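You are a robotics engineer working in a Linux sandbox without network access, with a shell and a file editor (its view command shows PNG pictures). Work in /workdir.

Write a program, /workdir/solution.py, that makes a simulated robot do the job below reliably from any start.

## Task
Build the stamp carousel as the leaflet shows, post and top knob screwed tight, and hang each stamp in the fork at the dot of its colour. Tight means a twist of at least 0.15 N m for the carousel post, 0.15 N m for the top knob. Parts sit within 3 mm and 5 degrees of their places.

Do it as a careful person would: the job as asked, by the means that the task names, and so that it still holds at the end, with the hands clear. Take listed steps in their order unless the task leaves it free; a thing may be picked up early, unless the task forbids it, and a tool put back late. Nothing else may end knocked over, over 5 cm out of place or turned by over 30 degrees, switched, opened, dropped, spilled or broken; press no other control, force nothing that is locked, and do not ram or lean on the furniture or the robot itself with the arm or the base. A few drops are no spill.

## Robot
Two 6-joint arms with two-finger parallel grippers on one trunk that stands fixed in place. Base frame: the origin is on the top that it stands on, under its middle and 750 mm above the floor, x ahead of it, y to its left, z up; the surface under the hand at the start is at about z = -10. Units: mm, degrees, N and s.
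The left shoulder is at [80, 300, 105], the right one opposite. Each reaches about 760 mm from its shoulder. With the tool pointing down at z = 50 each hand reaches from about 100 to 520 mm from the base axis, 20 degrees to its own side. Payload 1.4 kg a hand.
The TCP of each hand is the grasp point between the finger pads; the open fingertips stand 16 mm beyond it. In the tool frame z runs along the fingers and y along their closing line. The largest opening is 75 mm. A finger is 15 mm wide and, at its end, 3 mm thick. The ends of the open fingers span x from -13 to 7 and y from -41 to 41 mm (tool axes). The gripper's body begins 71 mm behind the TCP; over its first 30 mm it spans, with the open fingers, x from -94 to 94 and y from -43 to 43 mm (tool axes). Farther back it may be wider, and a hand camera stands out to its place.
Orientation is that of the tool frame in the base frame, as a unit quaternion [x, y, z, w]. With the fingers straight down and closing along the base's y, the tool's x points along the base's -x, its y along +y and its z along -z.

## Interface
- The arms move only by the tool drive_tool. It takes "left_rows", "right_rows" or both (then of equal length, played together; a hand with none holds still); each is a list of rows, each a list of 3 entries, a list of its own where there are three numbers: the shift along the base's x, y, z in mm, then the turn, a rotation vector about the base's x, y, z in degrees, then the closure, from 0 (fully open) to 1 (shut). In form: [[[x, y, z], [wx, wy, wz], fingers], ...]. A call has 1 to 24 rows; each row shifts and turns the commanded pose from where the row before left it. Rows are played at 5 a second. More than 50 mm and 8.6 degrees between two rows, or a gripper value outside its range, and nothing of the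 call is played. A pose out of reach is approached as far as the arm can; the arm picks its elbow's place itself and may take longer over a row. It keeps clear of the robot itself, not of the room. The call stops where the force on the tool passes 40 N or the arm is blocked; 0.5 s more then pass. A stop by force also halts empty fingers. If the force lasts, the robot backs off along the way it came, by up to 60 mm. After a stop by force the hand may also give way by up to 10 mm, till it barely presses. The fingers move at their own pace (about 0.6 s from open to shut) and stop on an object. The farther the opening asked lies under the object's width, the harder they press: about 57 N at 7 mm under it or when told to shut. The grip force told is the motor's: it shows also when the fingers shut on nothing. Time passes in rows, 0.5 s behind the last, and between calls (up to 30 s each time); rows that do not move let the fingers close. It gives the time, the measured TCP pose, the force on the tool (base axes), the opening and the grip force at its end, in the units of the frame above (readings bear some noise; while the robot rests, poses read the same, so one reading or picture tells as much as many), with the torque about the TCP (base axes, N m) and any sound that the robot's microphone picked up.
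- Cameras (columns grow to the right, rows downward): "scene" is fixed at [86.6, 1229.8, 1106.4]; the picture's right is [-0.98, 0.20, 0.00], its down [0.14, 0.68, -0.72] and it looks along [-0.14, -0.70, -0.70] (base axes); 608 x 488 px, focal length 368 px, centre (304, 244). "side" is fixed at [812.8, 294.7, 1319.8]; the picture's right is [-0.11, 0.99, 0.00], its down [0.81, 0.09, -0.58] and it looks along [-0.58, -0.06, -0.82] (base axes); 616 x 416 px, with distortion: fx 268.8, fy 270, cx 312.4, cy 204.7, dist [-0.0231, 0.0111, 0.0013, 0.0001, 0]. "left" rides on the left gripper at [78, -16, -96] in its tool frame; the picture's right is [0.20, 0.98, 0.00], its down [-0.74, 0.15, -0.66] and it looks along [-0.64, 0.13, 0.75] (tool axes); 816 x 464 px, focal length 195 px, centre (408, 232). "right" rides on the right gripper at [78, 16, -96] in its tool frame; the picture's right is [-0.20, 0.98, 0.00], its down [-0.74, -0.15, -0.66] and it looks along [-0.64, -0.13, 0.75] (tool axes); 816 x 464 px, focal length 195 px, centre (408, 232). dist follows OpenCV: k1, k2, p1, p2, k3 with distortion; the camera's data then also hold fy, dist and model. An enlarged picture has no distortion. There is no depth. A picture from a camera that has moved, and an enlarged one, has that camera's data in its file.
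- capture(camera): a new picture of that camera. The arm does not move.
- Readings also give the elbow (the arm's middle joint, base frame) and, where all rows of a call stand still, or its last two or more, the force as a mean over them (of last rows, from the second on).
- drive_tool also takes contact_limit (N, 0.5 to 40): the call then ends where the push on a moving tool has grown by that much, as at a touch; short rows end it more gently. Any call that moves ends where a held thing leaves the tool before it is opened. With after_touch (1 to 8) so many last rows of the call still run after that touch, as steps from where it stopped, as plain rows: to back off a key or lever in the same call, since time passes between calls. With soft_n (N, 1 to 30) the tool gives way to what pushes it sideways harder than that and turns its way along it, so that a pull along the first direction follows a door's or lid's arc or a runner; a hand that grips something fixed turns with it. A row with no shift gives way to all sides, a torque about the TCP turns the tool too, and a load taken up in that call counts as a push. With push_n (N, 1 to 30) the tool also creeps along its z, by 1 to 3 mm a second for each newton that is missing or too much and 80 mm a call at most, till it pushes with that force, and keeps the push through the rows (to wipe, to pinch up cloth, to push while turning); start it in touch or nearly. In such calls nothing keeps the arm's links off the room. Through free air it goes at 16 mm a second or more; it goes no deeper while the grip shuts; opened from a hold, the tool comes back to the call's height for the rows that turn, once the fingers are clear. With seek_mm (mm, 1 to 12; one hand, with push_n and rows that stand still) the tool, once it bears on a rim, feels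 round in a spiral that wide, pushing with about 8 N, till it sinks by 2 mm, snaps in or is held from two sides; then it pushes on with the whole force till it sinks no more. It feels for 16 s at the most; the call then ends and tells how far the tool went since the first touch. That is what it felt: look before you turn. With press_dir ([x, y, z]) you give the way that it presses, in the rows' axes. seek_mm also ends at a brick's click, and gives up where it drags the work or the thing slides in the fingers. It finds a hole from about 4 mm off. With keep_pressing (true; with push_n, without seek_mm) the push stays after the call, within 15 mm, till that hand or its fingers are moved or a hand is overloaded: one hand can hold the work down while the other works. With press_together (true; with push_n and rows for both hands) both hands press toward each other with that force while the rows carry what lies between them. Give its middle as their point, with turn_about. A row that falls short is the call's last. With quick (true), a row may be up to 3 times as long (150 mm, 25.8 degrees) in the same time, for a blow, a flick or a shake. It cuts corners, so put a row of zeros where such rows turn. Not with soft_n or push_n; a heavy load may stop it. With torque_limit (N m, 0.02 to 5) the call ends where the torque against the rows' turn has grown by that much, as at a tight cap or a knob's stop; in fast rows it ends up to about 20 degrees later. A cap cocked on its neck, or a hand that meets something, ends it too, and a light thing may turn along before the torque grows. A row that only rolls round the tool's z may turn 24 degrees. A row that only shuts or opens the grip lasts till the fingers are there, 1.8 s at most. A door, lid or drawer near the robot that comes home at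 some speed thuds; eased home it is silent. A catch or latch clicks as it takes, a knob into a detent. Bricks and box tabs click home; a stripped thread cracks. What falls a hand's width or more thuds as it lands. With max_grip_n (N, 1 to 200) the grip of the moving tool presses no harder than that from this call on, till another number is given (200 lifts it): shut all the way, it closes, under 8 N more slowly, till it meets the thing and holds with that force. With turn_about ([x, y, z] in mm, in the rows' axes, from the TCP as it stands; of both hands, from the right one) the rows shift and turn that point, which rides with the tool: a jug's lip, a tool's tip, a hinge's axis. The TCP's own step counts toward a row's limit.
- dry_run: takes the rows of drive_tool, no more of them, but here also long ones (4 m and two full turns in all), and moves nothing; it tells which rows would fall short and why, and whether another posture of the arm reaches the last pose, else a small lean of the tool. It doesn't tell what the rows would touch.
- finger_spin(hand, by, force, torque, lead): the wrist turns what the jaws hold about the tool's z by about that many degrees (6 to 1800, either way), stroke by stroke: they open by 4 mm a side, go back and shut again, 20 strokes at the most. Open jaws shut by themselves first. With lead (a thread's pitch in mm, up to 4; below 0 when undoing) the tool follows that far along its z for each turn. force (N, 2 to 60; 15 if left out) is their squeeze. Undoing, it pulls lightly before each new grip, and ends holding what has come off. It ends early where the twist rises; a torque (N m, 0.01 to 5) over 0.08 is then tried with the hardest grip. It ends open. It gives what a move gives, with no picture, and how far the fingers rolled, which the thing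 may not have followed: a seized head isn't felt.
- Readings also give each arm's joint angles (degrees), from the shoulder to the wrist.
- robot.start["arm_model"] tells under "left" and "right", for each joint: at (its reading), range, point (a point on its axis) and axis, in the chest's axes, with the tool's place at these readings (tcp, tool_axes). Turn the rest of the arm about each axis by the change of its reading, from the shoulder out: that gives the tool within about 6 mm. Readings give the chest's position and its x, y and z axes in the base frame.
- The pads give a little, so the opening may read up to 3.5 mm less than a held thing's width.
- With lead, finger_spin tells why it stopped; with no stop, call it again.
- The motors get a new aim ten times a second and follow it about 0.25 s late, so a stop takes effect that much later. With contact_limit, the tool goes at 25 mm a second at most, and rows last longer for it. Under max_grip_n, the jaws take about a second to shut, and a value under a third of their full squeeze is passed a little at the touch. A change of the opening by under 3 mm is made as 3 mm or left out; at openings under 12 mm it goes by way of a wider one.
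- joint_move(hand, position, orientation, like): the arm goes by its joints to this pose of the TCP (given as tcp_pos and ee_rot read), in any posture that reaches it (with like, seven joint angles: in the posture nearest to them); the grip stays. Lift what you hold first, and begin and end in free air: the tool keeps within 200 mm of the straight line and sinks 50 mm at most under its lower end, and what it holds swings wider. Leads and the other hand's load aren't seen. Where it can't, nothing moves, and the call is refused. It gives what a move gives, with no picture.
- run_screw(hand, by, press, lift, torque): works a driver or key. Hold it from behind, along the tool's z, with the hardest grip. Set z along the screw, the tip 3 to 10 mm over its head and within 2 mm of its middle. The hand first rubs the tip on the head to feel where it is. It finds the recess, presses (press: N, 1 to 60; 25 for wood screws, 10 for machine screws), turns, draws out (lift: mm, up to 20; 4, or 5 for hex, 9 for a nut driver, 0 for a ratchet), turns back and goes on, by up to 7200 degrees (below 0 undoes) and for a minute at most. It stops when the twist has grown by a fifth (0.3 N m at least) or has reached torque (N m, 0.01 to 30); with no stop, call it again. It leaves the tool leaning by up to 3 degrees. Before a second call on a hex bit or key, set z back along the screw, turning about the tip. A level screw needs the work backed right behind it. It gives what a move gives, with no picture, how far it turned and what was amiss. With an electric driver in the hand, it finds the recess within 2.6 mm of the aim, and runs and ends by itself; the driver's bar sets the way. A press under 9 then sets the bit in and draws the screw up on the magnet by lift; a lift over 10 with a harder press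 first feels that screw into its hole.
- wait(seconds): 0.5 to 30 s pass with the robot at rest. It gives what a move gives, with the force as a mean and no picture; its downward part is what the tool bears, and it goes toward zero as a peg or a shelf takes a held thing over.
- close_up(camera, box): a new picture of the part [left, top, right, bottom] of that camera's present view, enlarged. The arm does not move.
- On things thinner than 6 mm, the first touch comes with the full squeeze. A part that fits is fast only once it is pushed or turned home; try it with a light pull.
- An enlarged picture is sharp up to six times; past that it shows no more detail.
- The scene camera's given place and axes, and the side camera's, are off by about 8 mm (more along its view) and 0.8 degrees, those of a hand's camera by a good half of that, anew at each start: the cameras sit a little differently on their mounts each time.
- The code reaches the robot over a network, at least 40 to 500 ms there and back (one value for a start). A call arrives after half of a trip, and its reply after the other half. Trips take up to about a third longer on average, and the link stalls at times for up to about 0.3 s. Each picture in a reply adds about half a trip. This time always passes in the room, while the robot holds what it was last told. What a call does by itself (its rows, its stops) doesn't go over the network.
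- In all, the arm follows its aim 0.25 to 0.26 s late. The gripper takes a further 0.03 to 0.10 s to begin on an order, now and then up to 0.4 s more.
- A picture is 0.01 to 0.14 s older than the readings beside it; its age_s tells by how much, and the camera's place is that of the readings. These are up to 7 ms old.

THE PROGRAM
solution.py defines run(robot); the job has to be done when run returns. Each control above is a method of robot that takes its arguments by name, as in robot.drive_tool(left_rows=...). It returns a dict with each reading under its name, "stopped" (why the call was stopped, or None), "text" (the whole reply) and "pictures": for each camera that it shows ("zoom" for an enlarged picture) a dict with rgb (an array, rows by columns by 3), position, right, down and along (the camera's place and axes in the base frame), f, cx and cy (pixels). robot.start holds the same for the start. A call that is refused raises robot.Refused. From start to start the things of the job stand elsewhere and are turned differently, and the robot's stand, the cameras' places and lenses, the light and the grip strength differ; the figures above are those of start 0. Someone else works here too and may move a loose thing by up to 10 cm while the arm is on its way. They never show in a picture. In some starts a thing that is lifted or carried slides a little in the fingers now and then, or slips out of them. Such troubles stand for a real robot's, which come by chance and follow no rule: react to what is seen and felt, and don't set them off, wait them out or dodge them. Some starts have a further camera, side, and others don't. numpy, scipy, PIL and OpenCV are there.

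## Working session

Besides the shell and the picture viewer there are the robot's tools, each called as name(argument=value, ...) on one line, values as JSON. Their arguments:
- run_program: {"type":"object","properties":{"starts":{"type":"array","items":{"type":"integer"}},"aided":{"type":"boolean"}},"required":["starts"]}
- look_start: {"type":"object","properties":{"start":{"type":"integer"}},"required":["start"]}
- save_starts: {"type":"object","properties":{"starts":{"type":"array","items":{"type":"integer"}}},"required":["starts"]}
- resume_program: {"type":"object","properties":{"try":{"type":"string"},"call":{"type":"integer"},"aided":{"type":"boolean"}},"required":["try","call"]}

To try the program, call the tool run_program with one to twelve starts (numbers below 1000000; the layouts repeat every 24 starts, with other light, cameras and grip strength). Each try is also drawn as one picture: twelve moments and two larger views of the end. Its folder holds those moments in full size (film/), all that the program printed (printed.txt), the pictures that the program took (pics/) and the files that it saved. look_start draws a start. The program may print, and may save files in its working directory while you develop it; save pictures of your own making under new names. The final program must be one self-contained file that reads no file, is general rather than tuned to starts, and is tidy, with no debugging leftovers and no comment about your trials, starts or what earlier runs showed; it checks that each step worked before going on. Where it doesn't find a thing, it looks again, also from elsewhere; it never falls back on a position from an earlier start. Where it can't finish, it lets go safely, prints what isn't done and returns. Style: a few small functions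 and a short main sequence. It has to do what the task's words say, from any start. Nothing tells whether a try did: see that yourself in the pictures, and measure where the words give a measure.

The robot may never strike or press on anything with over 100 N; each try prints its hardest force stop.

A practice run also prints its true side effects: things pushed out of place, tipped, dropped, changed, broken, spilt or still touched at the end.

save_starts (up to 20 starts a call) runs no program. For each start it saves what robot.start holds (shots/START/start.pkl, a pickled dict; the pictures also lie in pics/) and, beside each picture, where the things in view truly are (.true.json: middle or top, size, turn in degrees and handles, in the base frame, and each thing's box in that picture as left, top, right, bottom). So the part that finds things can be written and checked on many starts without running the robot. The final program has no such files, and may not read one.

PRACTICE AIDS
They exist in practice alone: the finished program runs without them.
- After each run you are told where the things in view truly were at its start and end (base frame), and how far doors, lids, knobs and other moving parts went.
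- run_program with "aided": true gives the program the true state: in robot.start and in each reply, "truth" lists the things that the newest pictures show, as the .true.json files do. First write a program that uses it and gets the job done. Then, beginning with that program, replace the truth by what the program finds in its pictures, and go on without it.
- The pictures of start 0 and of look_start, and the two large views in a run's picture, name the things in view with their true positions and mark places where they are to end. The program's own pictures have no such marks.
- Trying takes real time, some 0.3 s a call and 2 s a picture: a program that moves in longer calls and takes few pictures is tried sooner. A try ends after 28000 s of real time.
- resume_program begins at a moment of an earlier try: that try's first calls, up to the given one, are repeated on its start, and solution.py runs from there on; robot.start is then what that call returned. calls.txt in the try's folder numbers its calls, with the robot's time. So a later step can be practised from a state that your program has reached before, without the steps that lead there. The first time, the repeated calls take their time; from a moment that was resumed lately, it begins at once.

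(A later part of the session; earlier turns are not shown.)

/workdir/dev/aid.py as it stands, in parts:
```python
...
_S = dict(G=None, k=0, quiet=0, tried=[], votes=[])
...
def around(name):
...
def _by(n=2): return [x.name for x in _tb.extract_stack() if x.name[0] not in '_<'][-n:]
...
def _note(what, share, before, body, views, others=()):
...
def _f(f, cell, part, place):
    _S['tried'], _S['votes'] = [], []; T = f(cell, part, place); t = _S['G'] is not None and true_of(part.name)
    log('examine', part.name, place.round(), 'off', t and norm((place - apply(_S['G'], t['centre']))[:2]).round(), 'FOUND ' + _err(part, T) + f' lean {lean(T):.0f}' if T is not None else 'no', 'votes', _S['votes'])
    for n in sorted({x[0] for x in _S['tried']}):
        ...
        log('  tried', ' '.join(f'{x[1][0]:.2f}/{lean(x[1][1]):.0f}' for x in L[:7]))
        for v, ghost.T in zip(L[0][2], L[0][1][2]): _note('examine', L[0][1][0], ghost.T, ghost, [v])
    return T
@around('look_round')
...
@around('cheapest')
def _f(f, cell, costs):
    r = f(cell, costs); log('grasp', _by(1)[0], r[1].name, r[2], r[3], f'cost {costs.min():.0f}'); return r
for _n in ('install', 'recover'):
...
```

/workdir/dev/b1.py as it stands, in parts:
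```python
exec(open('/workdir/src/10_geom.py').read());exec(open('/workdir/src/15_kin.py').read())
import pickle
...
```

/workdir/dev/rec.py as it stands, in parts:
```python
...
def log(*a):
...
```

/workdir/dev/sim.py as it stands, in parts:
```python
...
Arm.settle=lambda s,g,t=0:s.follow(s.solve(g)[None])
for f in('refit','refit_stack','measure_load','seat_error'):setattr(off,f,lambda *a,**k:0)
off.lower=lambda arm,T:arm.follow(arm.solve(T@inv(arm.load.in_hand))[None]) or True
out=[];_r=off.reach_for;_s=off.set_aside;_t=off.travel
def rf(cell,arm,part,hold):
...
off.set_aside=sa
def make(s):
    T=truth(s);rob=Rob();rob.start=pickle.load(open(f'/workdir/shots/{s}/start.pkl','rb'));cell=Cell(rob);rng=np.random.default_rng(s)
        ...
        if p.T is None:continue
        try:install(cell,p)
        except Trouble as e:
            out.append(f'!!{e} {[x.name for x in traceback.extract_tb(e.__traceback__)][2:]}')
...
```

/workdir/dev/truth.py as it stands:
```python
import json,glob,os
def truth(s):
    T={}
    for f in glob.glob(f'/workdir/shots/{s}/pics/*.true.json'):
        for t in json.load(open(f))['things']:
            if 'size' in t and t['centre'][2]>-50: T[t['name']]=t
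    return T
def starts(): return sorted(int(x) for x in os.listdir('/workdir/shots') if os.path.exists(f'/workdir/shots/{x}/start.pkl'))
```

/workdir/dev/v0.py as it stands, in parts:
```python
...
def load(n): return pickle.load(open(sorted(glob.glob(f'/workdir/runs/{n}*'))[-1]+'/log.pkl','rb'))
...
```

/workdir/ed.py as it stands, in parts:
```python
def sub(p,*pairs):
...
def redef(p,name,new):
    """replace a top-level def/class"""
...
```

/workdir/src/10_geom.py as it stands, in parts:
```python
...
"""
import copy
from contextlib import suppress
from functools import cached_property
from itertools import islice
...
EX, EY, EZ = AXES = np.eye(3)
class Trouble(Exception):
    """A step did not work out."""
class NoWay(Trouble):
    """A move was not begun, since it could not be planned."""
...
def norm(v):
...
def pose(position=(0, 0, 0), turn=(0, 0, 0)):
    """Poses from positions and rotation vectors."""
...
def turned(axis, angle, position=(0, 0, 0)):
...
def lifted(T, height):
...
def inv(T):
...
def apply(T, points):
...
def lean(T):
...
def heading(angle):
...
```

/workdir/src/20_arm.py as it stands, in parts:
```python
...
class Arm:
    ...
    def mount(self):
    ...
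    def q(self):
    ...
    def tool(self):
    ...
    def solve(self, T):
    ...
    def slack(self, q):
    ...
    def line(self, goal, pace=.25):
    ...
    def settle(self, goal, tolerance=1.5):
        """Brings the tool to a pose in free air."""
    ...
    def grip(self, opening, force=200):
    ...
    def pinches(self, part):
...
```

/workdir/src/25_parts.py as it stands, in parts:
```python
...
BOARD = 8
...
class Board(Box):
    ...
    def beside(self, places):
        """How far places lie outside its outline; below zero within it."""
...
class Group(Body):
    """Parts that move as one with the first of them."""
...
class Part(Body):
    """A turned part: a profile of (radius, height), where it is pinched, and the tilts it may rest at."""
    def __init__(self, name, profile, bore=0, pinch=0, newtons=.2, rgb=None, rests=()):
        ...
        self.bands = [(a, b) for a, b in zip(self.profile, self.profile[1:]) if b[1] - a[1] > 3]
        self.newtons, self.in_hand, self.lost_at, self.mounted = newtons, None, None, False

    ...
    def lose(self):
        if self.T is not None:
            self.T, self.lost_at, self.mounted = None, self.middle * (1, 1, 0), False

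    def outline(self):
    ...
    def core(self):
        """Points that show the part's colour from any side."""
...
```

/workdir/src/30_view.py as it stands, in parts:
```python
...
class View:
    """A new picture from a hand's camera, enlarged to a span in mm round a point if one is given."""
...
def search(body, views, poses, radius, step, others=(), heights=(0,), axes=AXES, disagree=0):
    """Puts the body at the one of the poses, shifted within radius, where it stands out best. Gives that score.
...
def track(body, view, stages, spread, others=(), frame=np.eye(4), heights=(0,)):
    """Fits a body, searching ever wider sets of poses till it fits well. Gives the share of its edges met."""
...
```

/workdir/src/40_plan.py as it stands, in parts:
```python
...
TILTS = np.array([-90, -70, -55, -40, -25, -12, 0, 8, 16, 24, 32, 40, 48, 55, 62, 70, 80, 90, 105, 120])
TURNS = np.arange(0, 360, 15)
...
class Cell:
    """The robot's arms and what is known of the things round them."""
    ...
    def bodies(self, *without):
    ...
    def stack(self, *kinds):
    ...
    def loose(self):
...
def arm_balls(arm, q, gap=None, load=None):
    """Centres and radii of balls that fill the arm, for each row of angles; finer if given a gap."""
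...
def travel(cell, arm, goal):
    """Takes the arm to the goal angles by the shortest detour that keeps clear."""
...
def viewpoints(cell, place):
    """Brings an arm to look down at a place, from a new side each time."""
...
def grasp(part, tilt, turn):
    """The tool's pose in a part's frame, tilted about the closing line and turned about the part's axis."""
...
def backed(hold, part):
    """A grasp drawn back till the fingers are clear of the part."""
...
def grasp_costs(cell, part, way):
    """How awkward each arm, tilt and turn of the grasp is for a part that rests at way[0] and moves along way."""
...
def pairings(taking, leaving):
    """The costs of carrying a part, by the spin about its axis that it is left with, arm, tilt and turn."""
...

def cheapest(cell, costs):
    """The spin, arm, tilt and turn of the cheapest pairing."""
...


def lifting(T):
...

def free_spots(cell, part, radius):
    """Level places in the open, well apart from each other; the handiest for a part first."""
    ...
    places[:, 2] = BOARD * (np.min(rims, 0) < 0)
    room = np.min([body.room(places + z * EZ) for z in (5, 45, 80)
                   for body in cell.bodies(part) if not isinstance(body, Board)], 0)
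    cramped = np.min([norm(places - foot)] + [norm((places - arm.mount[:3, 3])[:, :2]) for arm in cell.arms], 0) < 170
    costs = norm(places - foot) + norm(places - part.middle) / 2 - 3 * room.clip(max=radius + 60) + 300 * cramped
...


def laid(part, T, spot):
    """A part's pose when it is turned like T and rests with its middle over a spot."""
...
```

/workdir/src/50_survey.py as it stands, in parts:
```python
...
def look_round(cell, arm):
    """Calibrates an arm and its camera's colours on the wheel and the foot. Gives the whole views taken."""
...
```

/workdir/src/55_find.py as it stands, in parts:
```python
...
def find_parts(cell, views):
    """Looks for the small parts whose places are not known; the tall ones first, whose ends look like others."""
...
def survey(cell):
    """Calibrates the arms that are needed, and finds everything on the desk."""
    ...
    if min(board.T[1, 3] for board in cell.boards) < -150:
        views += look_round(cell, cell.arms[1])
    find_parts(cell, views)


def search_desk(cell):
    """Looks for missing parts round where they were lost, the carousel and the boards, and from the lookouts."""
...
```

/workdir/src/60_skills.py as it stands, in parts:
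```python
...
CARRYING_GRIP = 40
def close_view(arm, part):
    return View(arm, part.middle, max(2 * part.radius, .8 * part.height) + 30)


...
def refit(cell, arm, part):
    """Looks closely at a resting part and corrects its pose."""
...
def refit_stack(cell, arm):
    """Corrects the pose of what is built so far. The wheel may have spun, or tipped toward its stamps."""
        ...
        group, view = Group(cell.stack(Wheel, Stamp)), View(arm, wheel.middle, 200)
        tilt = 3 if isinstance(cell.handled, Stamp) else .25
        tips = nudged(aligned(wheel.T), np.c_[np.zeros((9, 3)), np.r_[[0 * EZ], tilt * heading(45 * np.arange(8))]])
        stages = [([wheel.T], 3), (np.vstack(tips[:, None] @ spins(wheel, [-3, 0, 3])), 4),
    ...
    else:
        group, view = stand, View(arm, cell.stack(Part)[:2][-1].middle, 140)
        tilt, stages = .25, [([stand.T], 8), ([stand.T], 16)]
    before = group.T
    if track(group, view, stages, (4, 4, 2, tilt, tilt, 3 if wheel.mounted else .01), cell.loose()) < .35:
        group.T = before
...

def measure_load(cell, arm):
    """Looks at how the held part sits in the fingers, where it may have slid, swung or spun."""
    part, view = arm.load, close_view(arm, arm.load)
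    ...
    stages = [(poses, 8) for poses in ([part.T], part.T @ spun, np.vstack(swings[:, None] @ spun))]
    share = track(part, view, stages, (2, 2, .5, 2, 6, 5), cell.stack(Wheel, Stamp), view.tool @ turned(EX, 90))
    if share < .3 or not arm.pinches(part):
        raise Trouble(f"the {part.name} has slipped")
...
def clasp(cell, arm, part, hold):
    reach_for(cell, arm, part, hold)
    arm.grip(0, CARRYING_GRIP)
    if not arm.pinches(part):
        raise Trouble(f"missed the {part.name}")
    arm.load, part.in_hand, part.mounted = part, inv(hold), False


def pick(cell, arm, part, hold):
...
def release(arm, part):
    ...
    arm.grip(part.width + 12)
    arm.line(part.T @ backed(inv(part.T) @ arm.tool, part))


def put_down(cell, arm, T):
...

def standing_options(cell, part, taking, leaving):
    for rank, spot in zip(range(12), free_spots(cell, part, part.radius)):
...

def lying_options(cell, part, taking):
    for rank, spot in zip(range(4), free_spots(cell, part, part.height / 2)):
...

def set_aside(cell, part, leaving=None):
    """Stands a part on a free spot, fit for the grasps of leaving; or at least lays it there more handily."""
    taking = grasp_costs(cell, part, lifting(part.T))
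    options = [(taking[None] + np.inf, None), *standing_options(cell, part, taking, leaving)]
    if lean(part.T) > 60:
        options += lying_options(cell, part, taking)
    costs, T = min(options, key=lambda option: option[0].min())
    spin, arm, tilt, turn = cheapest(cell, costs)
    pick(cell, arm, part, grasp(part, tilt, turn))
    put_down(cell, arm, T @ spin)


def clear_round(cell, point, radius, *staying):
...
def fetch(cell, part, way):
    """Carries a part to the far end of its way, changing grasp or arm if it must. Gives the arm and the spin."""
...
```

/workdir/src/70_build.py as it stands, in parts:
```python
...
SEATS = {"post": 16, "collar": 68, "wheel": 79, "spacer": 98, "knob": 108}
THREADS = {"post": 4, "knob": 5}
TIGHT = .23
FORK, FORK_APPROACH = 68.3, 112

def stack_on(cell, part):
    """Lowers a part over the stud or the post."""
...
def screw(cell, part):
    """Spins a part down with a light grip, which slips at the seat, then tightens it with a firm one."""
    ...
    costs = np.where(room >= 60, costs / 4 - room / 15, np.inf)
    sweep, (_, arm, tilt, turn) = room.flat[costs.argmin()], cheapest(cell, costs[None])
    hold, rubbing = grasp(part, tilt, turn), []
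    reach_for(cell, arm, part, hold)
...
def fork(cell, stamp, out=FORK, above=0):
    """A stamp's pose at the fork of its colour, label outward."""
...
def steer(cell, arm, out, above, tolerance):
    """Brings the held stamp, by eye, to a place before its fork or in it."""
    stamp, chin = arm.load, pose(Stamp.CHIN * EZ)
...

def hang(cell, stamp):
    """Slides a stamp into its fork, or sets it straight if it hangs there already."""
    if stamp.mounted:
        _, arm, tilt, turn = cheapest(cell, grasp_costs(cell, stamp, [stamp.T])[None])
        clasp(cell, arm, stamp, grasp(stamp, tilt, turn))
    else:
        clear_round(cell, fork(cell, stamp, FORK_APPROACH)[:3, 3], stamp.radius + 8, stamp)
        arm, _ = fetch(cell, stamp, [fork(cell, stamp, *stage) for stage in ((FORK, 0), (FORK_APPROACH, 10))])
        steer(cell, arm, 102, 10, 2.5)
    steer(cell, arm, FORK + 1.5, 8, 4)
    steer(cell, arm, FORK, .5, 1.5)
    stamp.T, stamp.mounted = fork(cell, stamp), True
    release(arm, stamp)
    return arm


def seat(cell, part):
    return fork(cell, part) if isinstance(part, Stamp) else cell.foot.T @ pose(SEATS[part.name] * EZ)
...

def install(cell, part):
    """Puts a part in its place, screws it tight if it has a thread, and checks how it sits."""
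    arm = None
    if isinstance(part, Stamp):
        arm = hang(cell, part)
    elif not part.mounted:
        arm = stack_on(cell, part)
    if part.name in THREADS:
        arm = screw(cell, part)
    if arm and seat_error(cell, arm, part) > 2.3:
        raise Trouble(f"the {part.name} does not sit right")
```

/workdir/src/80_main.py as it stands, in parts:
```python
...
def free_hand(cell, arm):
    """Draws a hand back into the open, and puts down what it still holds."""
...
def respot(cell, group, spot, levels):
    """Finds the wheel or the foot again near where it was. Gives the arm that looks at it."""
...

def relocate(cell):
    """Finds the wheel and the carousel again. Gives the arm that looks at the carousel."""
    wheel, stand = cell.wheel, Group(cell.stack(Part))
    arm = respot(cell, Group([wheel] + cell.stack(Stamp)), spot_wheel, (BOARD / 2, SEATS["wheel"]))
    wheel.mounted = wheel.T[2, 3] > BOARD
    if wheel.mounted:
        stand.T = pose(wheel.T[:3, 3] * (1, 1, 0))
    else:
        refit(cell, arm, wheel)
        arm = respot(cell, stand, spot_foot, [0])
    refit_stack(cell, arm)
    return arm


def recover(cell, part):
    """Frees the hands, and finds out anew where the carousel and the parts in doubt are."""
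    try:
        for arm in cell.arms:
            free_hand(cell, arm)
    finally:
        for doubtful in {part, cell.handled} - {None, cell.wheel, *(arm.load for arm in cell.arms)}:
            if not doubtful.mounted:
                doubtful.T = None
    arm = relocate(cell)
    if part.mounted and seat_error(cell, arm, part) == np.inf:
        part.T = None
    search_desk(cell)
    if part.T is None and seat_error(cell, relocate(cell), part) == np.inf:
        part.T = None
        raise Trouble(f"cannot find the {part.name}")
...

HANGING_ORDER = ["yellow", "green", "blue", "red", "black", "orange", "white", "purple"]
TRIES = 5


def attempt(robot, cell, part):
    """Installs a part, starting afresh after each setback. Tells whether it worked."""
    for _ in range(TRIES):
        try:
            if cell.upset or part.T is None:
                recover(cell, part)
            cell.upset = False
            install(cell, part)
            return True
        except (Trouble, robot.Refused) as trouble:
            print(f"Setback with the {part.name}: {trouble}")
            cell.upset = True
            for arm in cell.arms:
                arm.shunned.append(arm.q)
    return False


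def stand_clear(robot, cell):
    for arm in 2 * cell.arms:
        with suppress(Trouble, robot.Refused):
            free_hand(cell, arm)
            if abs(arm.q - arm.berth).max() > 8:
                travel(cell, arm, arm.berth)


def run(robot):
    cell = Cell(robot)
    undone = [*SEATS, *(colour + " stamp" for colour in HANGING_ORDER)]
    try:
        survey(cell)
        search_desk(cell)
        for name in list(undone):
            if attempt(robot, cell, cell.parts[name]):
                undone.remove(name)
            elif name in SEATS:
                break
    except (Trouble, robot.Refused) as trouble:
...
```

View /tmp/m.png

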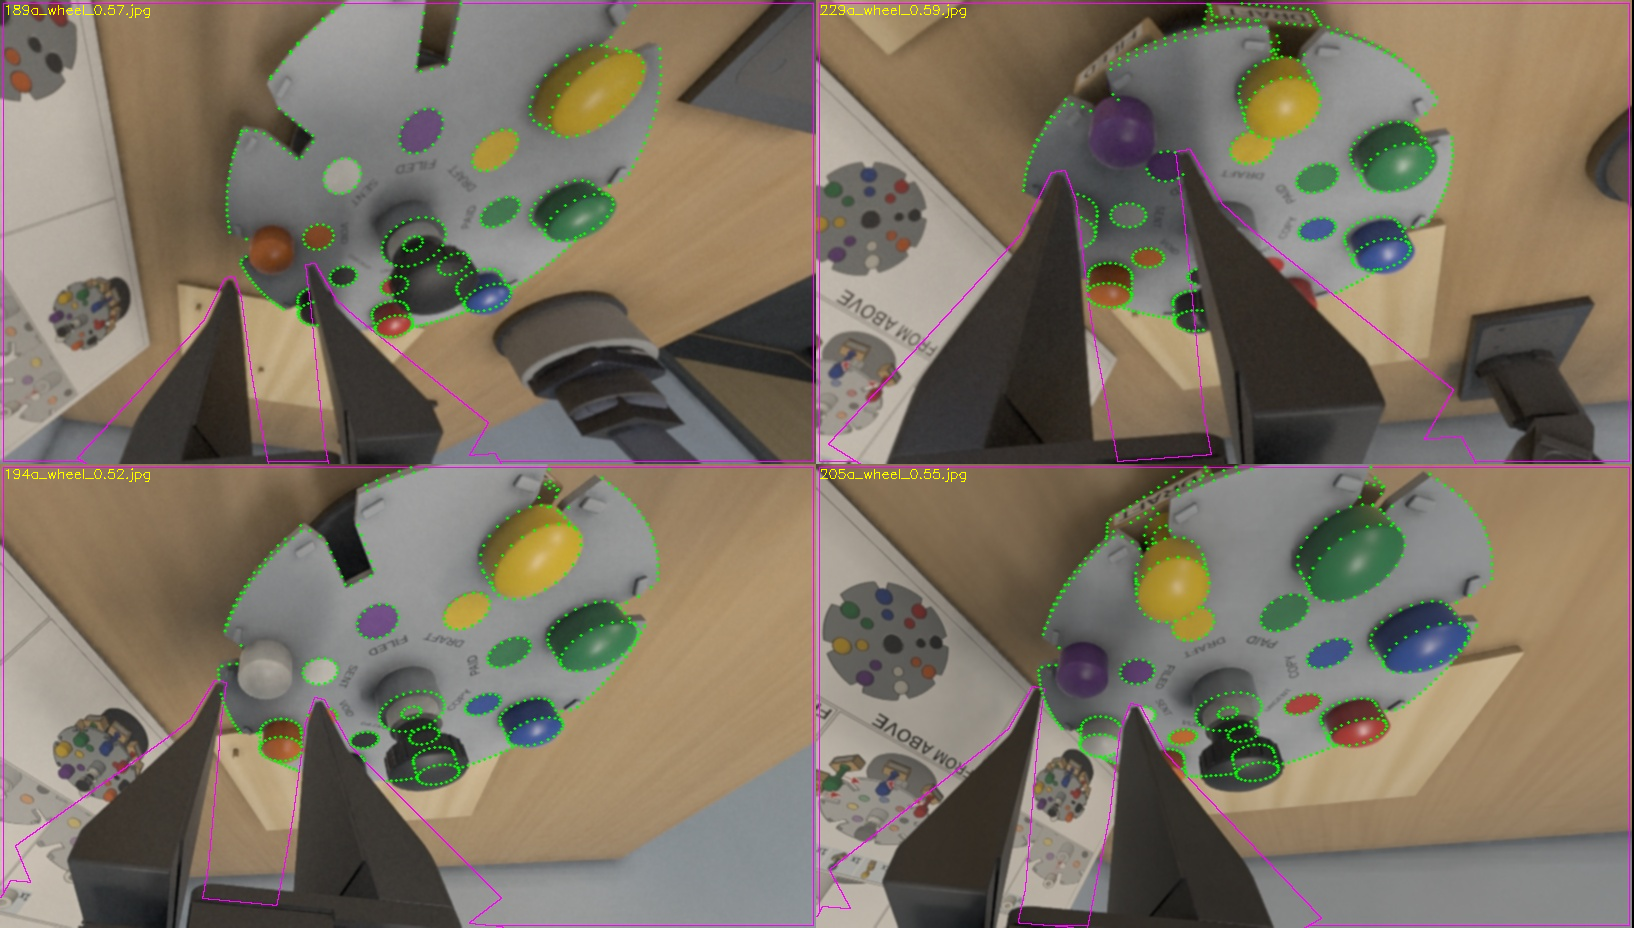

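```bash
cd /workdir && python3 - <<'E'
from ed import *
sub('src/25_parts.py','self.newtons, self.in_hand, self.lost_at, self.mounted = newtons, None, None, False','self.newtons, self.in_hand, self.lost_at, self.mounted, self.done = newtons, None, None, False, False',
'self.T, self.lost_at, self.mounted = None, self.middle * (1, 1, 0), False','self.T, self.lost_at, self.mounted, self.done = None, self.middle * (1, 1, 0), False, False')
S='src/60_skills.py'
sub(S,'max(2 * part.radius, .8 * part.height) + 30','max(2 * part.radius, part.height) + 28',
'''        tilt = 3 if isinstance(cell.handled, Stamp) else .25
''','''        tilt, others = 3 if isinstance(cell.handled, Stamp) else .25, cell.loose() + cell.stack(Part)
''','''        tilt, stages = .25, [([stand.T], 8), ([stand.T], 16)]
''','''        tilt, others, stages = .25, cell.loose(), [([stand.T], 8), ([stand.T], 16)]
''','3 if wheel.mounted else .01), cell.loose()) < .35','3 if wheel.mounted else .01), others) < .35',
'''    share = track(part, view, stages, (2, 2, .5, 2, 6, 5), cell.stack(Wheel, Stamp), view.tool @ turned(EX, 90))
''','''    pads = view.tool @ turned(EX, 90)
    share = track(part, view, stages, (2, 2, .5, 2, 6, 5), cell.stack(Wheel, Stamp), pads, (-1, 0, 1))
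''','''    arm.grip(0, CARRYING_GRIP)
    if not arm.pinches(part):
        raise Trouble(f"missed the {part.name}")
    arm.load, part.in_hand, part.mounted = part, inv(hold), False
''','''    offset = apply(inv(part.T @ hold), arm.tool[:3, 3])
    arm.grip(0, CARRYING_GRIP)
    if not arm.pinches(part):
        raise Trouble(f"missed the {part.name}")
    arm.load, part.in_hand, part.mounted = part, inv(hold @ pose(offset * (1, 0, 1))), False
''','''    arm.line(part.T @ backed(inv(part.T) @ arm.tool, part))
''','''    arm.haven = part.T @ backed(inv(part.T) @ arm.tool, part)
    arm.line(arm.haven)
''')
redef(S,'standing_options','''def aside_options(cell, part, leaving):
    """Poses on free spots, standing or lying, with the costs of taking a part there and on to the grasps of leaving."""
    taking, lying = grasp_costs(cell, part, lifting(part.T)), lean(part.T) > 60
    spots = free_spots(cell, part, max(part.radius, lying * part.height / 2))
    for rank, spot in enumerate(islice(spots, 12 if taking.min() < np.inf else 0)):
        upright = grasp_costs(cell, part, lifting(spot))
        onward = pairings(upright, upright if leaving is None else leaving).min((1, 2, 3), keepdims=True).clip(max=99)
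        onward = onward[-np.arange(len(TURNS))] if isinstance(part, Stamp) and leaving is not None else onward.min()
        yield pairings(taking, upright) + onward + rank / 2, spot
        if lying and rank < 4:
            for T in laid(part, part.T if lean(part.T) < 130 else turned(EX, 90), spot @ turned(EZ, TURNS[::3])):
                there = grasp_costs(cell, part, lifting(T))
                rest = min((pairings(there, upright) + onward).min(), 200) + rank / 2
                yield pairings(taking, there)[:1 if isinstance(part, Stamp) else None] + rest, T
''')
redef(S,'lying_options','''def drag_out(cell, part):
    """Straddles a part that cannot be grasped as it rests, and drags it a little way toward the open."""
    points = apply(part.T, part.outline())
    low, high, radius = points.min(0), points.max(0), min(31.5, np.hypot(part.radius, part.height / 2))
    lump, options = Part(part.name, [(radius, 0), (radius, high[2] - low[2])], pinch=9), []
    start = pose((*(low + high)[:2] / 2, low[2]))
    widths = 2 * abs((points - start[:3, 3]) @ heading(TURNS + 90).T).max(0)
    part.lose()
    for step in 25 * heading(TURNS[::2]):
        way = pose(np.outer(range(4), step + EZ)) @ start
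        room = open_room(cell, way[:, :3, 3], part)
        stretch = min(abs(norm(way[-1, :3, 3] - arm.mount[:3, 3]) - 350) for arm in cell.arms if arm.ready)
        if room.min() >= min(room[0], part.height):
            costs = grasp_costs(cell, lump, way) + np.where(widths < 67, widths / 5, np.inf)
            options.append((costs[None] + stretch / 8 - min(room[-1], 90), way[-1]))
    end, arm, tilt, turn = cheapest(cell, *options)
    hold, arm.opening = grasp(lump, tilt, turn), lump.width + 12
    travel(cell, arm, arm.solve(start @ backed(hold, lump)))
    arm.settle(start @ hold, 2.5)
    arm.grip(0, 15)
    arm.line(end @ hold)
    lump.T, part.lost_at = end, end[:3, 3]
    release(arm, lump)
''')
redef(S,'set_aside','''def set_aside(cell, part, leaving=None):
    """Stands a part on a free spot, fit for the grasps of leaving; or at least lays it there more handily."""
    try:
        T, arm, tilt, turn = cheapest(cell, *aside_options(cell, part, leaving))
    except NoWay:
        if part is not cell.wheel:
            drag_out(cell, part)
        raise
    pick(cell, arm, part, grasp(part, tilt, turn))
    put_down(cell, arm, T)
''')
sub(S,'spin, arm, tilt, turn = cheapest(cell, costs)\n            pick','spin, arm, tilt, turn = cheapest(cell, (costs, np.eye(4)))\n            pick')
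P='src/40_plan.py'
redef(P,'cheapest','''def cheapest(cell, *options):
    """Of options, each the costs of pairings and a pose, the cheapest: its pose as spun, arm, tilt and turn."""
    options = [option for option in options if option[0].min() < np.inf]
    if not options:
        raise NoWay("no grasp within reach")
    costs, T = min(options, key=lambda option: option[0].min())
    spin, arm, tilt, turn = np.unravel_index(costs.argmin(), costs.shape)
    return T @ turned(EZ, TURNS[spin]), cell.arms[arm], TILTS[tilt], TURNS[turn]
''')
sub(P,'''def free_spots(''','''def open_room(cell, places, part):
    """How far places on the desk are from all that stands or hangs near them, but for one part."""
    things = [body for body in cell.bodies(part) if not isinstance(body, Board)]
    return np.min([body.room(places + z * EZ) for z in (5, 45, 80) for body in things], 0)


def free_spots(''','''    room = np.min([body.room(places + z * EZ) for z in (5, 45, 80)
                   for body in cell.bodies(part) if not isinstance(body, Board)], 0)
''','''    room = open_room(cell, places, part)
''')
B='src/70_build.py'
sub(B,'FORK, FORK_APPROACH = 68.3, 112','FORK, FORK_APPROACH = 67.8, 112','cheapest(cell, costs[None])\n    hold','cheapest(cell, (costs[None], part.T))\n    hold',
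'''    """Brings the held stamp, by eye, to a place before its fork or in it."""''','''    """Brings the held stamp, by eye, to a place before its fork or in it, where the wheel hides most of it."""''',
'''        measure_load(cell, arm)
        miss''','''        if out > cell.wheel.radius:
            measure_load(cell, arm)
        miss''')
redef(B,'hang','''def hang(cell, stamp):
    """Slides a stamp into its fork, or on to the fork's end if it hangs there already."""
    way = [fork(cell, stamp), fork(cell, stamp, FORK_APPROACH, 10)]
    clear_round(cell, way[1][:3, 3], stamp.radius + 8, stamp)
    if stamp.mounted:
        _, arm, tilt, turn = cheapest(cell, (grasp_costs(cell, stamp, way)[None], stamp.T))
        clasp(cell, arm, stamp, grasp(stamp, tilt, turn))
        arm.haven = way[1] @ inv(stamp.in_hand)
    else:
        arm, _ = fetch(cell, stamp, way)
        steer(cell, arm, 102, 10, 2.5)
    steer(cell, arm, FORK + 2, 8, 4)
    steer(cell, arm, FORK, .5, 1.5)
    stamp.T, stamp.mounted = fork(cell, stamp), True
    release(arm, stamp)
    return arm
''')
redef(B,'seat_error','''def check_seat(cell, arm, part):
    """Looks whether a part is at its place on the carousel. Tells whether it sits well there."""
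    place, shown = seat(cell, part), copy.copy(getattr(part, "head", part))
    others = [body for body in cell.stack(Part, Stamp) if body is not part]
    poses = [place, fork(cell, part, FORK + 12)] if isinstance(part, Stamp) else [place]
    view = View(arm, apply(place, shown.core.mean(0)), np.ptp(shown.core) + 40)
    share = track(shown, view, [(poses, 6)], (3, 3, .3, .3, .3, .1), others)
    good = norm((shown.T - place)[:3, 3]) < 2.2
    if share + search(shown, [view], [shown.T], 0, 1, others) < 1.05:
        part.lose()
    else:
        part.T, part.mounted = place if good else shown.T, True
    return part.mounted and good
''')
redef(B,'install','''def install(cell, part):
    """Puts a part in its place, screws it tight if it has a thread, and checks how it sits."""
    arm = None
    if isinstance(part, Stamp):
        arm = None if part.done else hang(cell, part)
    elif not part.mounted:
        arm = stack_on(cell, part)
    if part.name in THREADS:
        arm = screw(cell, part)
    if arm:
        refit_stack(cell, arm)
        if part is not cell.wheel and not check_seat(cell, arm, part):
            raise Trouble(f"the {part.name} does not sit right")
    part.done = True
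''')
M='src/80_main.py'
redef(M,'relocate','''def relocate(cell):
    """Finds the wheel and the carousel again."""
    wheel, stand = cell.wheel, Group(cell.stack(Part))
    arm = respot(cell, Group([wheel] + cell.stack(Stamp)), spot_wheel, (BOARD / 2, SEATS["wheel"]))
    wheel.mounted = wheel.T[2, 3] > BOARD
    if wheel.mounted:
        stand.T = pose(wheel.T[:3, 3] * (1, 1, 0))
    else:
        refit(cell, arm, wheel)
        arm = respot(cell, stand, spot_foot, [0])
    refit_stack(cell, arm)


def inspect(cell, parts):
    """Looks from several sides whether parts are at their places on the carousel."""
    for arm in islice(viewpoints(cell, cell.stack(Part)[-1].middle), 3):
        refit_stack(cell, arm)
        for part in list(parts):
            good = check_seat(cell, arm, part)
            part.done = good and isinstance(part, Stamp)
            if good:
                parts.remove(part)
        if not parts:
            break
''')
redef(M,'recover','''def recover(cell, part):
    """Frees the hands, and finds out anew where the carousel and the parts in doubt are."""
    try:
        for arm in cell.arms:
            free_hand(cell, arm)
    finally:
        for doubtful in {part, cell.handled} - {None, cell.wheel, *(arm.load for arm in cell.arms)}:
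            if not doubtful.mounted:
                doubtful.lose()
    relocate(cell)
    inspect(cell, {part, *cell.stack(Stamp)} - {cell.wheel})
    search_desk(cell)
    if part.T is None:
        raise Trouble(f"cannot find the {part.name}")
''')
redef(M,'attempt','''def attempt(robot, cell, part):
    """Tries once to install a part. After the last one, it checks that all stamps still hang."""
    try:
        if cell.upset or part.T is None:
            recover(cell, part)
        cell.upset = False
        install(cell, part)
        if not undone(cell):
            inspect(cell, cell.stack(Stamp))
    except (Trouble, robot.Refused) as trouble:
        print(f"Setback with the {part.name}: {trouble}")
        cell.upset, part.done = True, False
        for arm in cell.arms:
            arm.shunned.append(arm.q)


def build(robot, cell):
    """Installs the parts in their order; a stamp that cannot be hung is passed over."""
    tries = Counter()
    while pending := [part for part in undone(cell) if tries[part] < TRIES or part.name in SEATS]:
        if tries[pending[0]] == TRIES:
            break
        tries[pending[0]] += 1
        attempt(robot, cell, pending[0])
''')
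sub(M,'''HANGING_ORDER = ["yellow", "green", "blue", "red", "black", "orange", "white", "purple"]
TRIES = 5
''','''HANGING_ORDER = ["yellow", "green", "blue", "red", "black", "orange", "white", "purple"]
TRIES = 7


def undone(cell):
    names = [*SEATS, *(colour + " stamp" for colour in HANGING_ORDER)]
    return [cell.parts[name] for name in names if not cell.parts[name].done]
''')
redef(M,'run','''def run(robot):
    cell = Cell(robot)
    try:
        survey(cell)
        build(robot, cell)
    except (Trouble, robot.Refused) as trouble:
        print(f"Cannot begin: {trouble}")
    stand_clear(robot, cell)
    left = ", ".join(part.name for part in undone(cell))
    print(f"Not done: {left}" if left else "The carousel is built and all stamps hang.")
''')
sub('src/10_geom.py','import copy\n','import copy\nfrom collections import Counter\n')
sub('src/55_find.py','''        views += look_round(cell, cell.arms[1])
    find_parts(cell, views)
''','''        views += look_round(cell, cell.arms[1])
    with suppress(Trouble):
        find_parts(cell, views)
        search_desk(cell)
''')
sub('dev/aid.py',"T = f(cell, part, place); t =","r = f(cell, part, place); T = r[1] if r[0] > .95 else None; t =","""_note('examine', L[0][1][0], ghost.T, ghost, [v])
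    return T""","""_note('examine', L[0][1][0], ghost.T, ghost, [v])
    return r""","""def _f(f, cell, costs):
    r = f(cell, costs); log('grasp', _by(1)[0], r[1].name, r[2], r[3], f'cost {costs.min():.0f}'); return r""","""def _f(f, cell, *o):
    r = f(cell, *o); log('grasp', _by(1)[0], r[1].name, r[2], r[3], f'cost {min(c.min() for c, _ in o):.0f}'); return r
@around('check_seat')
def _f(f, cell, arm, part):
    r = f(cell, arm, part); log('seat', part.name, part.mounted, r, f"score {_S['last']:.2f}"); return r
@around('search')
def _f(f, *a, **k):
    r = _S['last'] = f(*a, **k); return r""")
sub('dev/sim.py',"'seat_error'):setattr(off,f,lambda *a,**k:0)","'check_seat'):setattr(off,f,lambda *a,**k:1)",
"def make(s):","""_d=off.drag_out
def dg(cell,part):
    T=part.T;out.append('DRAG');P=apply(T,part.outline());c=(P.min(0)+P.max(0))/2
    for a in cell.arms:a.w=30
    try:_d(cell,part)
    finally:part.T=T
    part.T=pose((part.lost_at-c)*(1,1,0))@T;out.append(str((part.lost_at-c)[:2].round().astype(int)));raise Dragged
class Dragged(Exception):pass
off.drag_out=dg
def do(cell,p):
    for _ in range(4):
        try:return install(cell,p)
        except Dragged:pass
    raise Trouble('drags')
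def make(s):""","try:install(cell,p)\n","try:do(cell,p)\n")
E
sed -i '$ d' src/80_main.py; sed -i '$ d' src/80_main.py; tail -3 src/80_main.py; cd dev; time bash simall.sh 0 1 2 3 4 5 6 7 8 9 11 12 13 14 15 16 17 18 19 20 21 22 35 49 73 115 59 29
```

```text
    stand_clear(robot, cell)
    left = ", ".join(part.name for part in undone(cell))
    print(f"Not done: {left}" if left else "The carousel is built and all stamps hang.")
0  pos:(posL105)L55L0 whe:(bluL0)L24 kno:L16L0 yel:(blaL8)L8 gre:(greL-90)(greL-55)L16 12s
1  pos:R-55R8 whe:(bluR8)R24 kno:R40R16 yel:(whiR8)R8 7s
2  pos:(posL-70)R-55R24 spa:(spaL-12)R24 kno:R48R24 yel:(whiR8)R16 gre:(blaR8)R16 whi:R-25 pur:(purR62)R16 12s
3  pos:L32L16 kno:L16L24 gre:(bluL8)L16 pur:(purL24)L16 5s
4  pos:R24R8 whe:(blaR8)R24 kno:R16R8 5s
5  pos:R24R0 whe:(bluR8)(blaR8)R24 kno:R24R16 yel:(whiR8)R8 7s
6  pos:L16R24 kno:L-25R40 8s
7  pos:L24L0 kno:L16L16 yel:(blaL8)L8 4s
8  pos:L16L0 kno:L16L0 yel:(whiL8)L8 gre:(bluL8)L16 8s
9  pos:(posL120)L62L8 whe:(bluL8)(whiL8)L40 kno:L24L24 6s
11  pos:(posDRAG!!no grasp within reach ['install', 'stack_on', 'fetch', 'sa', 'set_aside', 'dg', 'drag_out', 'cheapest'] 0s
12  pos:L24L16 whe:(whiL-70)L24 kno:L16L24 gre:(bluL8)L16 whi:(whiL-40)L16 9s
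13  pos:(posL80)L55L16 whe:(blaL8)L24 kno:L16L24 ora:(oraL0)L16 whi:(whiL-55)L24 9s
14  pos:(posL-55)L16L8 whe:(blaL8)L24 kno:L16L24 gre:(bluL8)L16 whi:(whiL16)L16 7s
15  pos:L-55L8 kno:L16L16 gre:(blaL8)L16 4s
16  pos:L24L8 whe:(blaL8)L24 kno:L16L24 4s
17  pos:(posL105)L55L0 kno:L16L16 5s
18  pos:L24L16 whe:(blaL8)L24 kno:L16L24 gre:L40 ora:(oraL-40)L16 6s
19  pos:R16R0 kno:R40R0 yel:(blaR8)R0 ora:(oraR-70)(oraR-40)R16 9s
20  pos:L16L0 whe:(blaL-55)L16 kno:L16L0 whi:L-25 pur:(purL-90)(purL-40)L16 9s
21  pos:L32L8 whe:(bluL8)L32 kno:L32L24 red:(redL90)L48 5s
22  pos:L32L24 whe:(blaL8)L32 kno:L16L24 gre:(bluL8)(greL-55)L8 9s
35  pos:(posDRAG!!no grasp within reach ['install', 'stack_on', 'fetch', 'sa', 'set_aside', 'dg', 'drag_out', 'cheapest'] 0s
49  pos:L55R8 whe:(bluR8)R24 kno:R40R16 yel:(whiR8)R8 6s
73  pos:L55R8 whe:(bluR8)R24 kno:R40R16 yel:(whiR8)R8 6s
115  pos:R16R0 kno:R40R0 yel:(blaR8)R0 ora:(oraR62)R8 7s
59  pos:(posDRAG!!no grasp within reach ['install', 'stack_on', 'fetch', 'sa', 'set_aside', 'dg', 'drag_out', 'cheapest'] 0s
29  pos:R16R0 whe:(bluR8)(blaR8)R16 kno:R32R0 yel:(whiR8)(yelR-12)R16 12s
real	1m38.735s
user	2m58.909s
sys	0m1.007s
```

```bash
cd /workdir/dev && cat > k14.py <<'E'
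from sim import *
for s in [x for x in starts() if x%24==11]:
    T=truth(s);t=T.get('carousel post');print(s,t and (t['centre'],t['yaw'],t['tilt']),T['carousel foot']['centre'])
    if not t:continue
    cell=make(s);p=cell.parts['post'];print('  ',p.T[:3,3],p.T[:3,2],[b.beside(p.middle).round() for b in cell.boards],cell.fixtures[-1].room(apply(p.T,[(0,0,0),(0,0,38),(0,0,100)])))
    for arm in cell.arms:
        G=grasp(p,TILTS[:,None],TURNS);q=arm.solve(p.T@G);ok=(arm.slack(q)>0)&((p.T@G)[...,2,2]<-.3)
        if ok.any():
            c,r=arm_balls(arm,q[ok],28);print('  ',arm.name,ok.sum(),[(getattr(b,'name',type(b).__name__),(((b.room(c)-r)*b.leeway).min(1)<1.5).sum()) for b in cell.bodies(p) if (((b.room(c)-r)*b.leeway).min(1)<1.5).any()])
E
python3 k14.py; cd ..; python3 - <<'E'
import cv2,numpy as np,glob,json
ims=[]
for s in (11,35,59):
  for c in('scene','left'):
    f=f'shots/{s}/pics/000_{c}.png';im=cv2.imread(f);j=json.load(open(f[:-4]+'.true.json'));j=j if isinstance(j,list) else j.get('things',j)
    b=[t for t in j if t['name']=='carousel post']
    if b:
        b=b[0]['box'];ims.append(cv2.resize(cv2.getRectSubPix(im,(150,120),((b[0]+b[2])/2,(b[1]+b[3])/2)),None,fx=4,fy=4,interpolation=cv2.INTER_CUBIC))
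cv2.imwrite('/tmp/m.png',np.hstack(ims[:3]))
E
```

```text
11 ([566.0, 53.0, 2.0], 130.0, 97) [369.0, 111.0, 7.0]
   [604.51  85.31  15.17] [-0.76 -0.64 -0.12] [np.float64(41.0), np.float64(265.0)] [17.48 14.22  8.98]
   left 49 [('foot', np.int64(1)), ('collar', np.int64(5)), ('Leaflet', np.int64(32)), ('Board', np.int64(5)), ('Board', np.int64(43))]
   right 16 [('collar', np.int64(1)), ('Leaflet', np.int64(13)), ('Board', np.int64(1)), ('Board', np.int64(15))]
35 ([566.0, 53.0, 3.0], 130.0, 97) [369.0, 111.0, 9.0]
   [604.51  85.31  14.17] [-0.76 -0.64 -0.12] [np.float64(41.0), np.float64(265.0)] [17.03 13.77  8.7 ]
   left 49 [('foot', np.int64(2)), ('collar', np.int64(5)), ('Leaflet', np.int64(34)), ('Board', np.int64(5)), ('Board', np.int64(47))]
   right 16 [('collar', np.int64(1)), ('Leaflet', np.int64(13)), ('Board', np.int64(1)), ('Board', np.int64(15))]
59 ([566.0, 53.0, 8.0], 130.0, 97) [369.0, 111.0, 13.0]
   [527.49  20.69  15.17] [ 0.76  0.64 -0.12] [np.float64(41.0), np.float64(265.0)] [14.34 13.44 12.26]
   left 23 [('collar', np.int64(7)), ('wheel', np.int64(8)), ('Leaflet', np.int64(8)), ('Board', np.int64(9)), ('Board', np.int64(20))]
```

View /tmp/m.png

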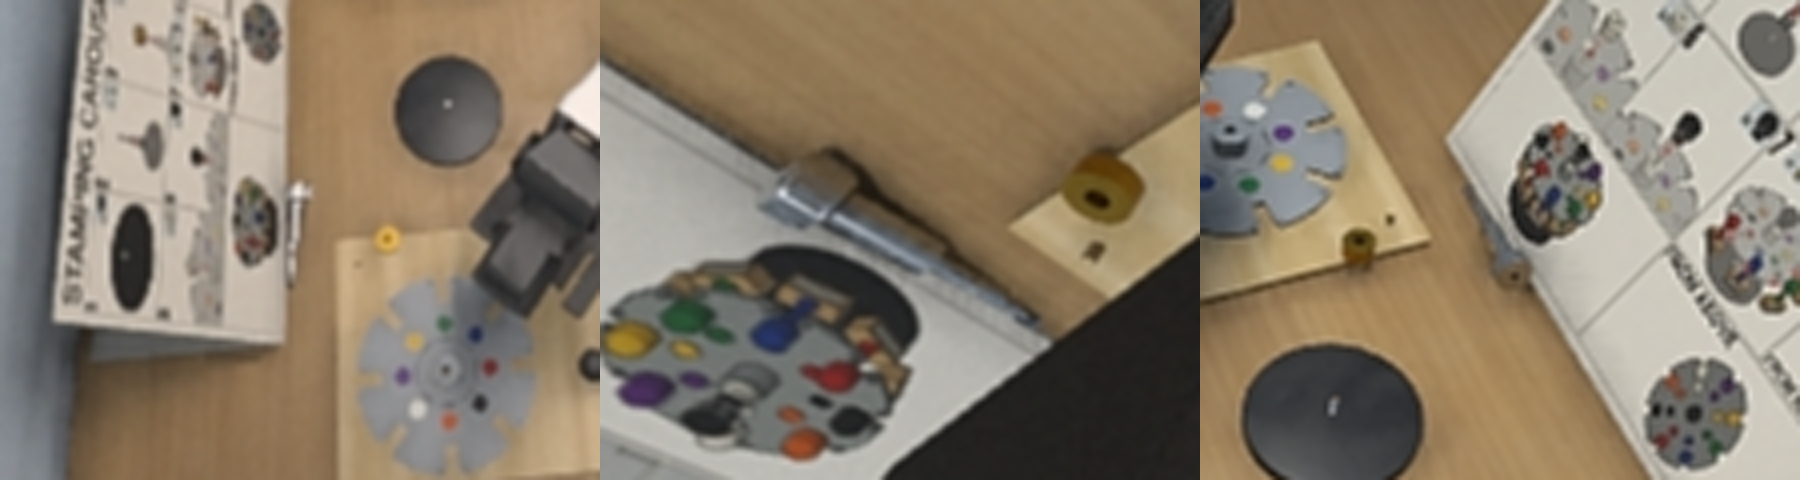

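```bash
cd /workdir/dev && cat > k14.py <<'E'
from sim import *
cell=make(59);p=cell.parts['post']
for arm in cell.arms:
  TL=np.arange(-170,171,10);TU=np.arange(0,360,5)
  G=grasp(p,TL[:,None],TU);q=arm.solve(p.T@G);ok=(arm.slack(q)>0)&(arm.slack(arm.solve(lifted(p.T@G,28)))>0)&((p.T@G)[...,2,2]<-.3)
  L=[]
  for i,j in zip(*np.nonzero(ok)):
    c,r=arm_balls(arm,q[i,j],28);D={getattr(b,'name',type(b).__name__+str(k))[:8]:((b.room(c)-r).min().round(1),(b.room(c)-r).argmin()) for k,b in enumerate(cell.bodies(p))}
    L.append((min(v[0] for v in D.values()),TL[i],TU[j],arm.slack(q[i,j]).round(),(p.T@G[i,j])[:3,2],' '.join(f'{k}:{v[0]}/b{v[1]}' for k,v in D.items() if v[0]<3)))
  for l in sorted(L,key=lambda l:-l[0])[:14]:print(arm.name,*l)
E
python3 k14.py
```

```text
left -0.1 100 245 29.0 [ 0.32 -0.28 -0.91] Leaflet1:-0.1/b32 Board24:0.2/b36
left -0.2 -100 65 11.0 [ 0.32 -0.28 -0.91] Leaflet1:-0.2/b33 Board24:0.1/b29
left -0.2 -90 65 7.0 [ 0.19 -0.39 -0.9 ] Leaflet1:0.2/b36 Board24:-0.2/b32
left -0.3 90 245 15.0 [ 0.19 -0.39 -0.9 ] Leaflet1:0.2/b29 Board24:-0.3/b33
left -0.7 -90 70 6.0 [ 0.13 -0.34 -0.93] Leaflet1:-0.7/b36 Board24:0.9/b32
left -0.7 110 245 38.0 [ 0.44 -0.15 -0.89] Leaflet1:-0.7/b32 Board24:-0.5/b36
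left -0.9 -110 65 14.0 [ 0.44 -0.15 -0.89] Leaflet1:-0.9/b33 Board24:-0.6/b29
left -0.9 -100 60 12.0 [ 0.37 -0.33 -0.87] Leaflet1:0.7/b33 Board24:-0.9/b29
left -0.9 -80 65 2.0 [ 0.05 -0.5  -0.86] Leaflet1:-0.4/b36 Board24:-0.9/b32
left -0.9 100 240 39.0 [ 0.37 -0.33 -0.87] Leaflet1:0.8/b32 Board24:-0.9/b36
left -1.0 100 250 16.0 [ 0.26 -0.22 -0.94] Leaflet1:-1.0/b32 Board24:1.3/b36
left -1.1 -100 70 10.0 [ 0.26 -0.22 -0.94] Leaflet1:-1.1/b33 Board24:1.3/b29
left -1.2 -80 70 1.0 [-0.   -0.44 -0.9 ] Leaflet1:-1.2/b36 Board24:0.2/b32
left -1.3 -90 60 8.0 [ 0.24 -0.45 -0.86] Leaflet1:1.2/b36 Board24:-1.3/b32
right -1.7 130 245 19.0 [ 0.63  0.11 -0.77] Leaflet1:-1.7/b32 Board24:-1.5/b36
right -1.9 140 245 43.0 [ 0.7   0.23 -0.67] Leaflet1:-1.9/b32 Board24:-1.8/b36
right -2.4 130 250 17.0 [ 0.59  0.15 -0.79] Leaflet1:-2.4/b32 Board24:-0.4/b36
right -2.5 130 240 21.0 [ 0.67  0.06 -0.74] Leaflet1:-0.8/b32 Board24:-2.5/b36
right -2.6 140 250 42.0 [ 0.67  0.27 -0.69] Leaflet1:-2.6/b32 Board24:-0.7/b36
right -2.7 140 240 44.0 [ 0.74  0.2  -0.65] Leaflet1:-1.1/b32 Board24:-2.7/b36
right -3.0 130 255 16.0 [ 0.55  0.2  -0.81] Leaflet1:-3.0/b32 Board24:0.7/b36
right -3.2 140 255 41.0 [ 0.63  0.31 -0.71] Leaflet1:-3.2/b32 Board24:0.4/b36
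right -3.4 130 235 23.0 [ 0.71  0.02 -0.7 ] Leaflet1:0.1/b32 Board24:-3.4/b36
right -3.5 130 260 14.0 [ 0.5   0.25 -0.83] Leaflet1:-3.5/b32 Board24:1.9/b36
right -3.6 140 235 45.0 [ 0.77  0.17 -0.62] Leaflet1:-0.2/b32 Board24:-3.6/b36
right -3.7 140 260 40.0 [ 0.6   0.35 -0.72] Leaflet1:-3.7/b32 Board24:1.6/b36
right -3.9 130 265 12.0 [ 0.46  0.3  -0.84] Leaflet1:-3.9/b32
right -4.1 140 265 39.0 [ 0.56  0.4  -0.73] Leaflet1:-4.1/b32 Board24:2.9/b36
```

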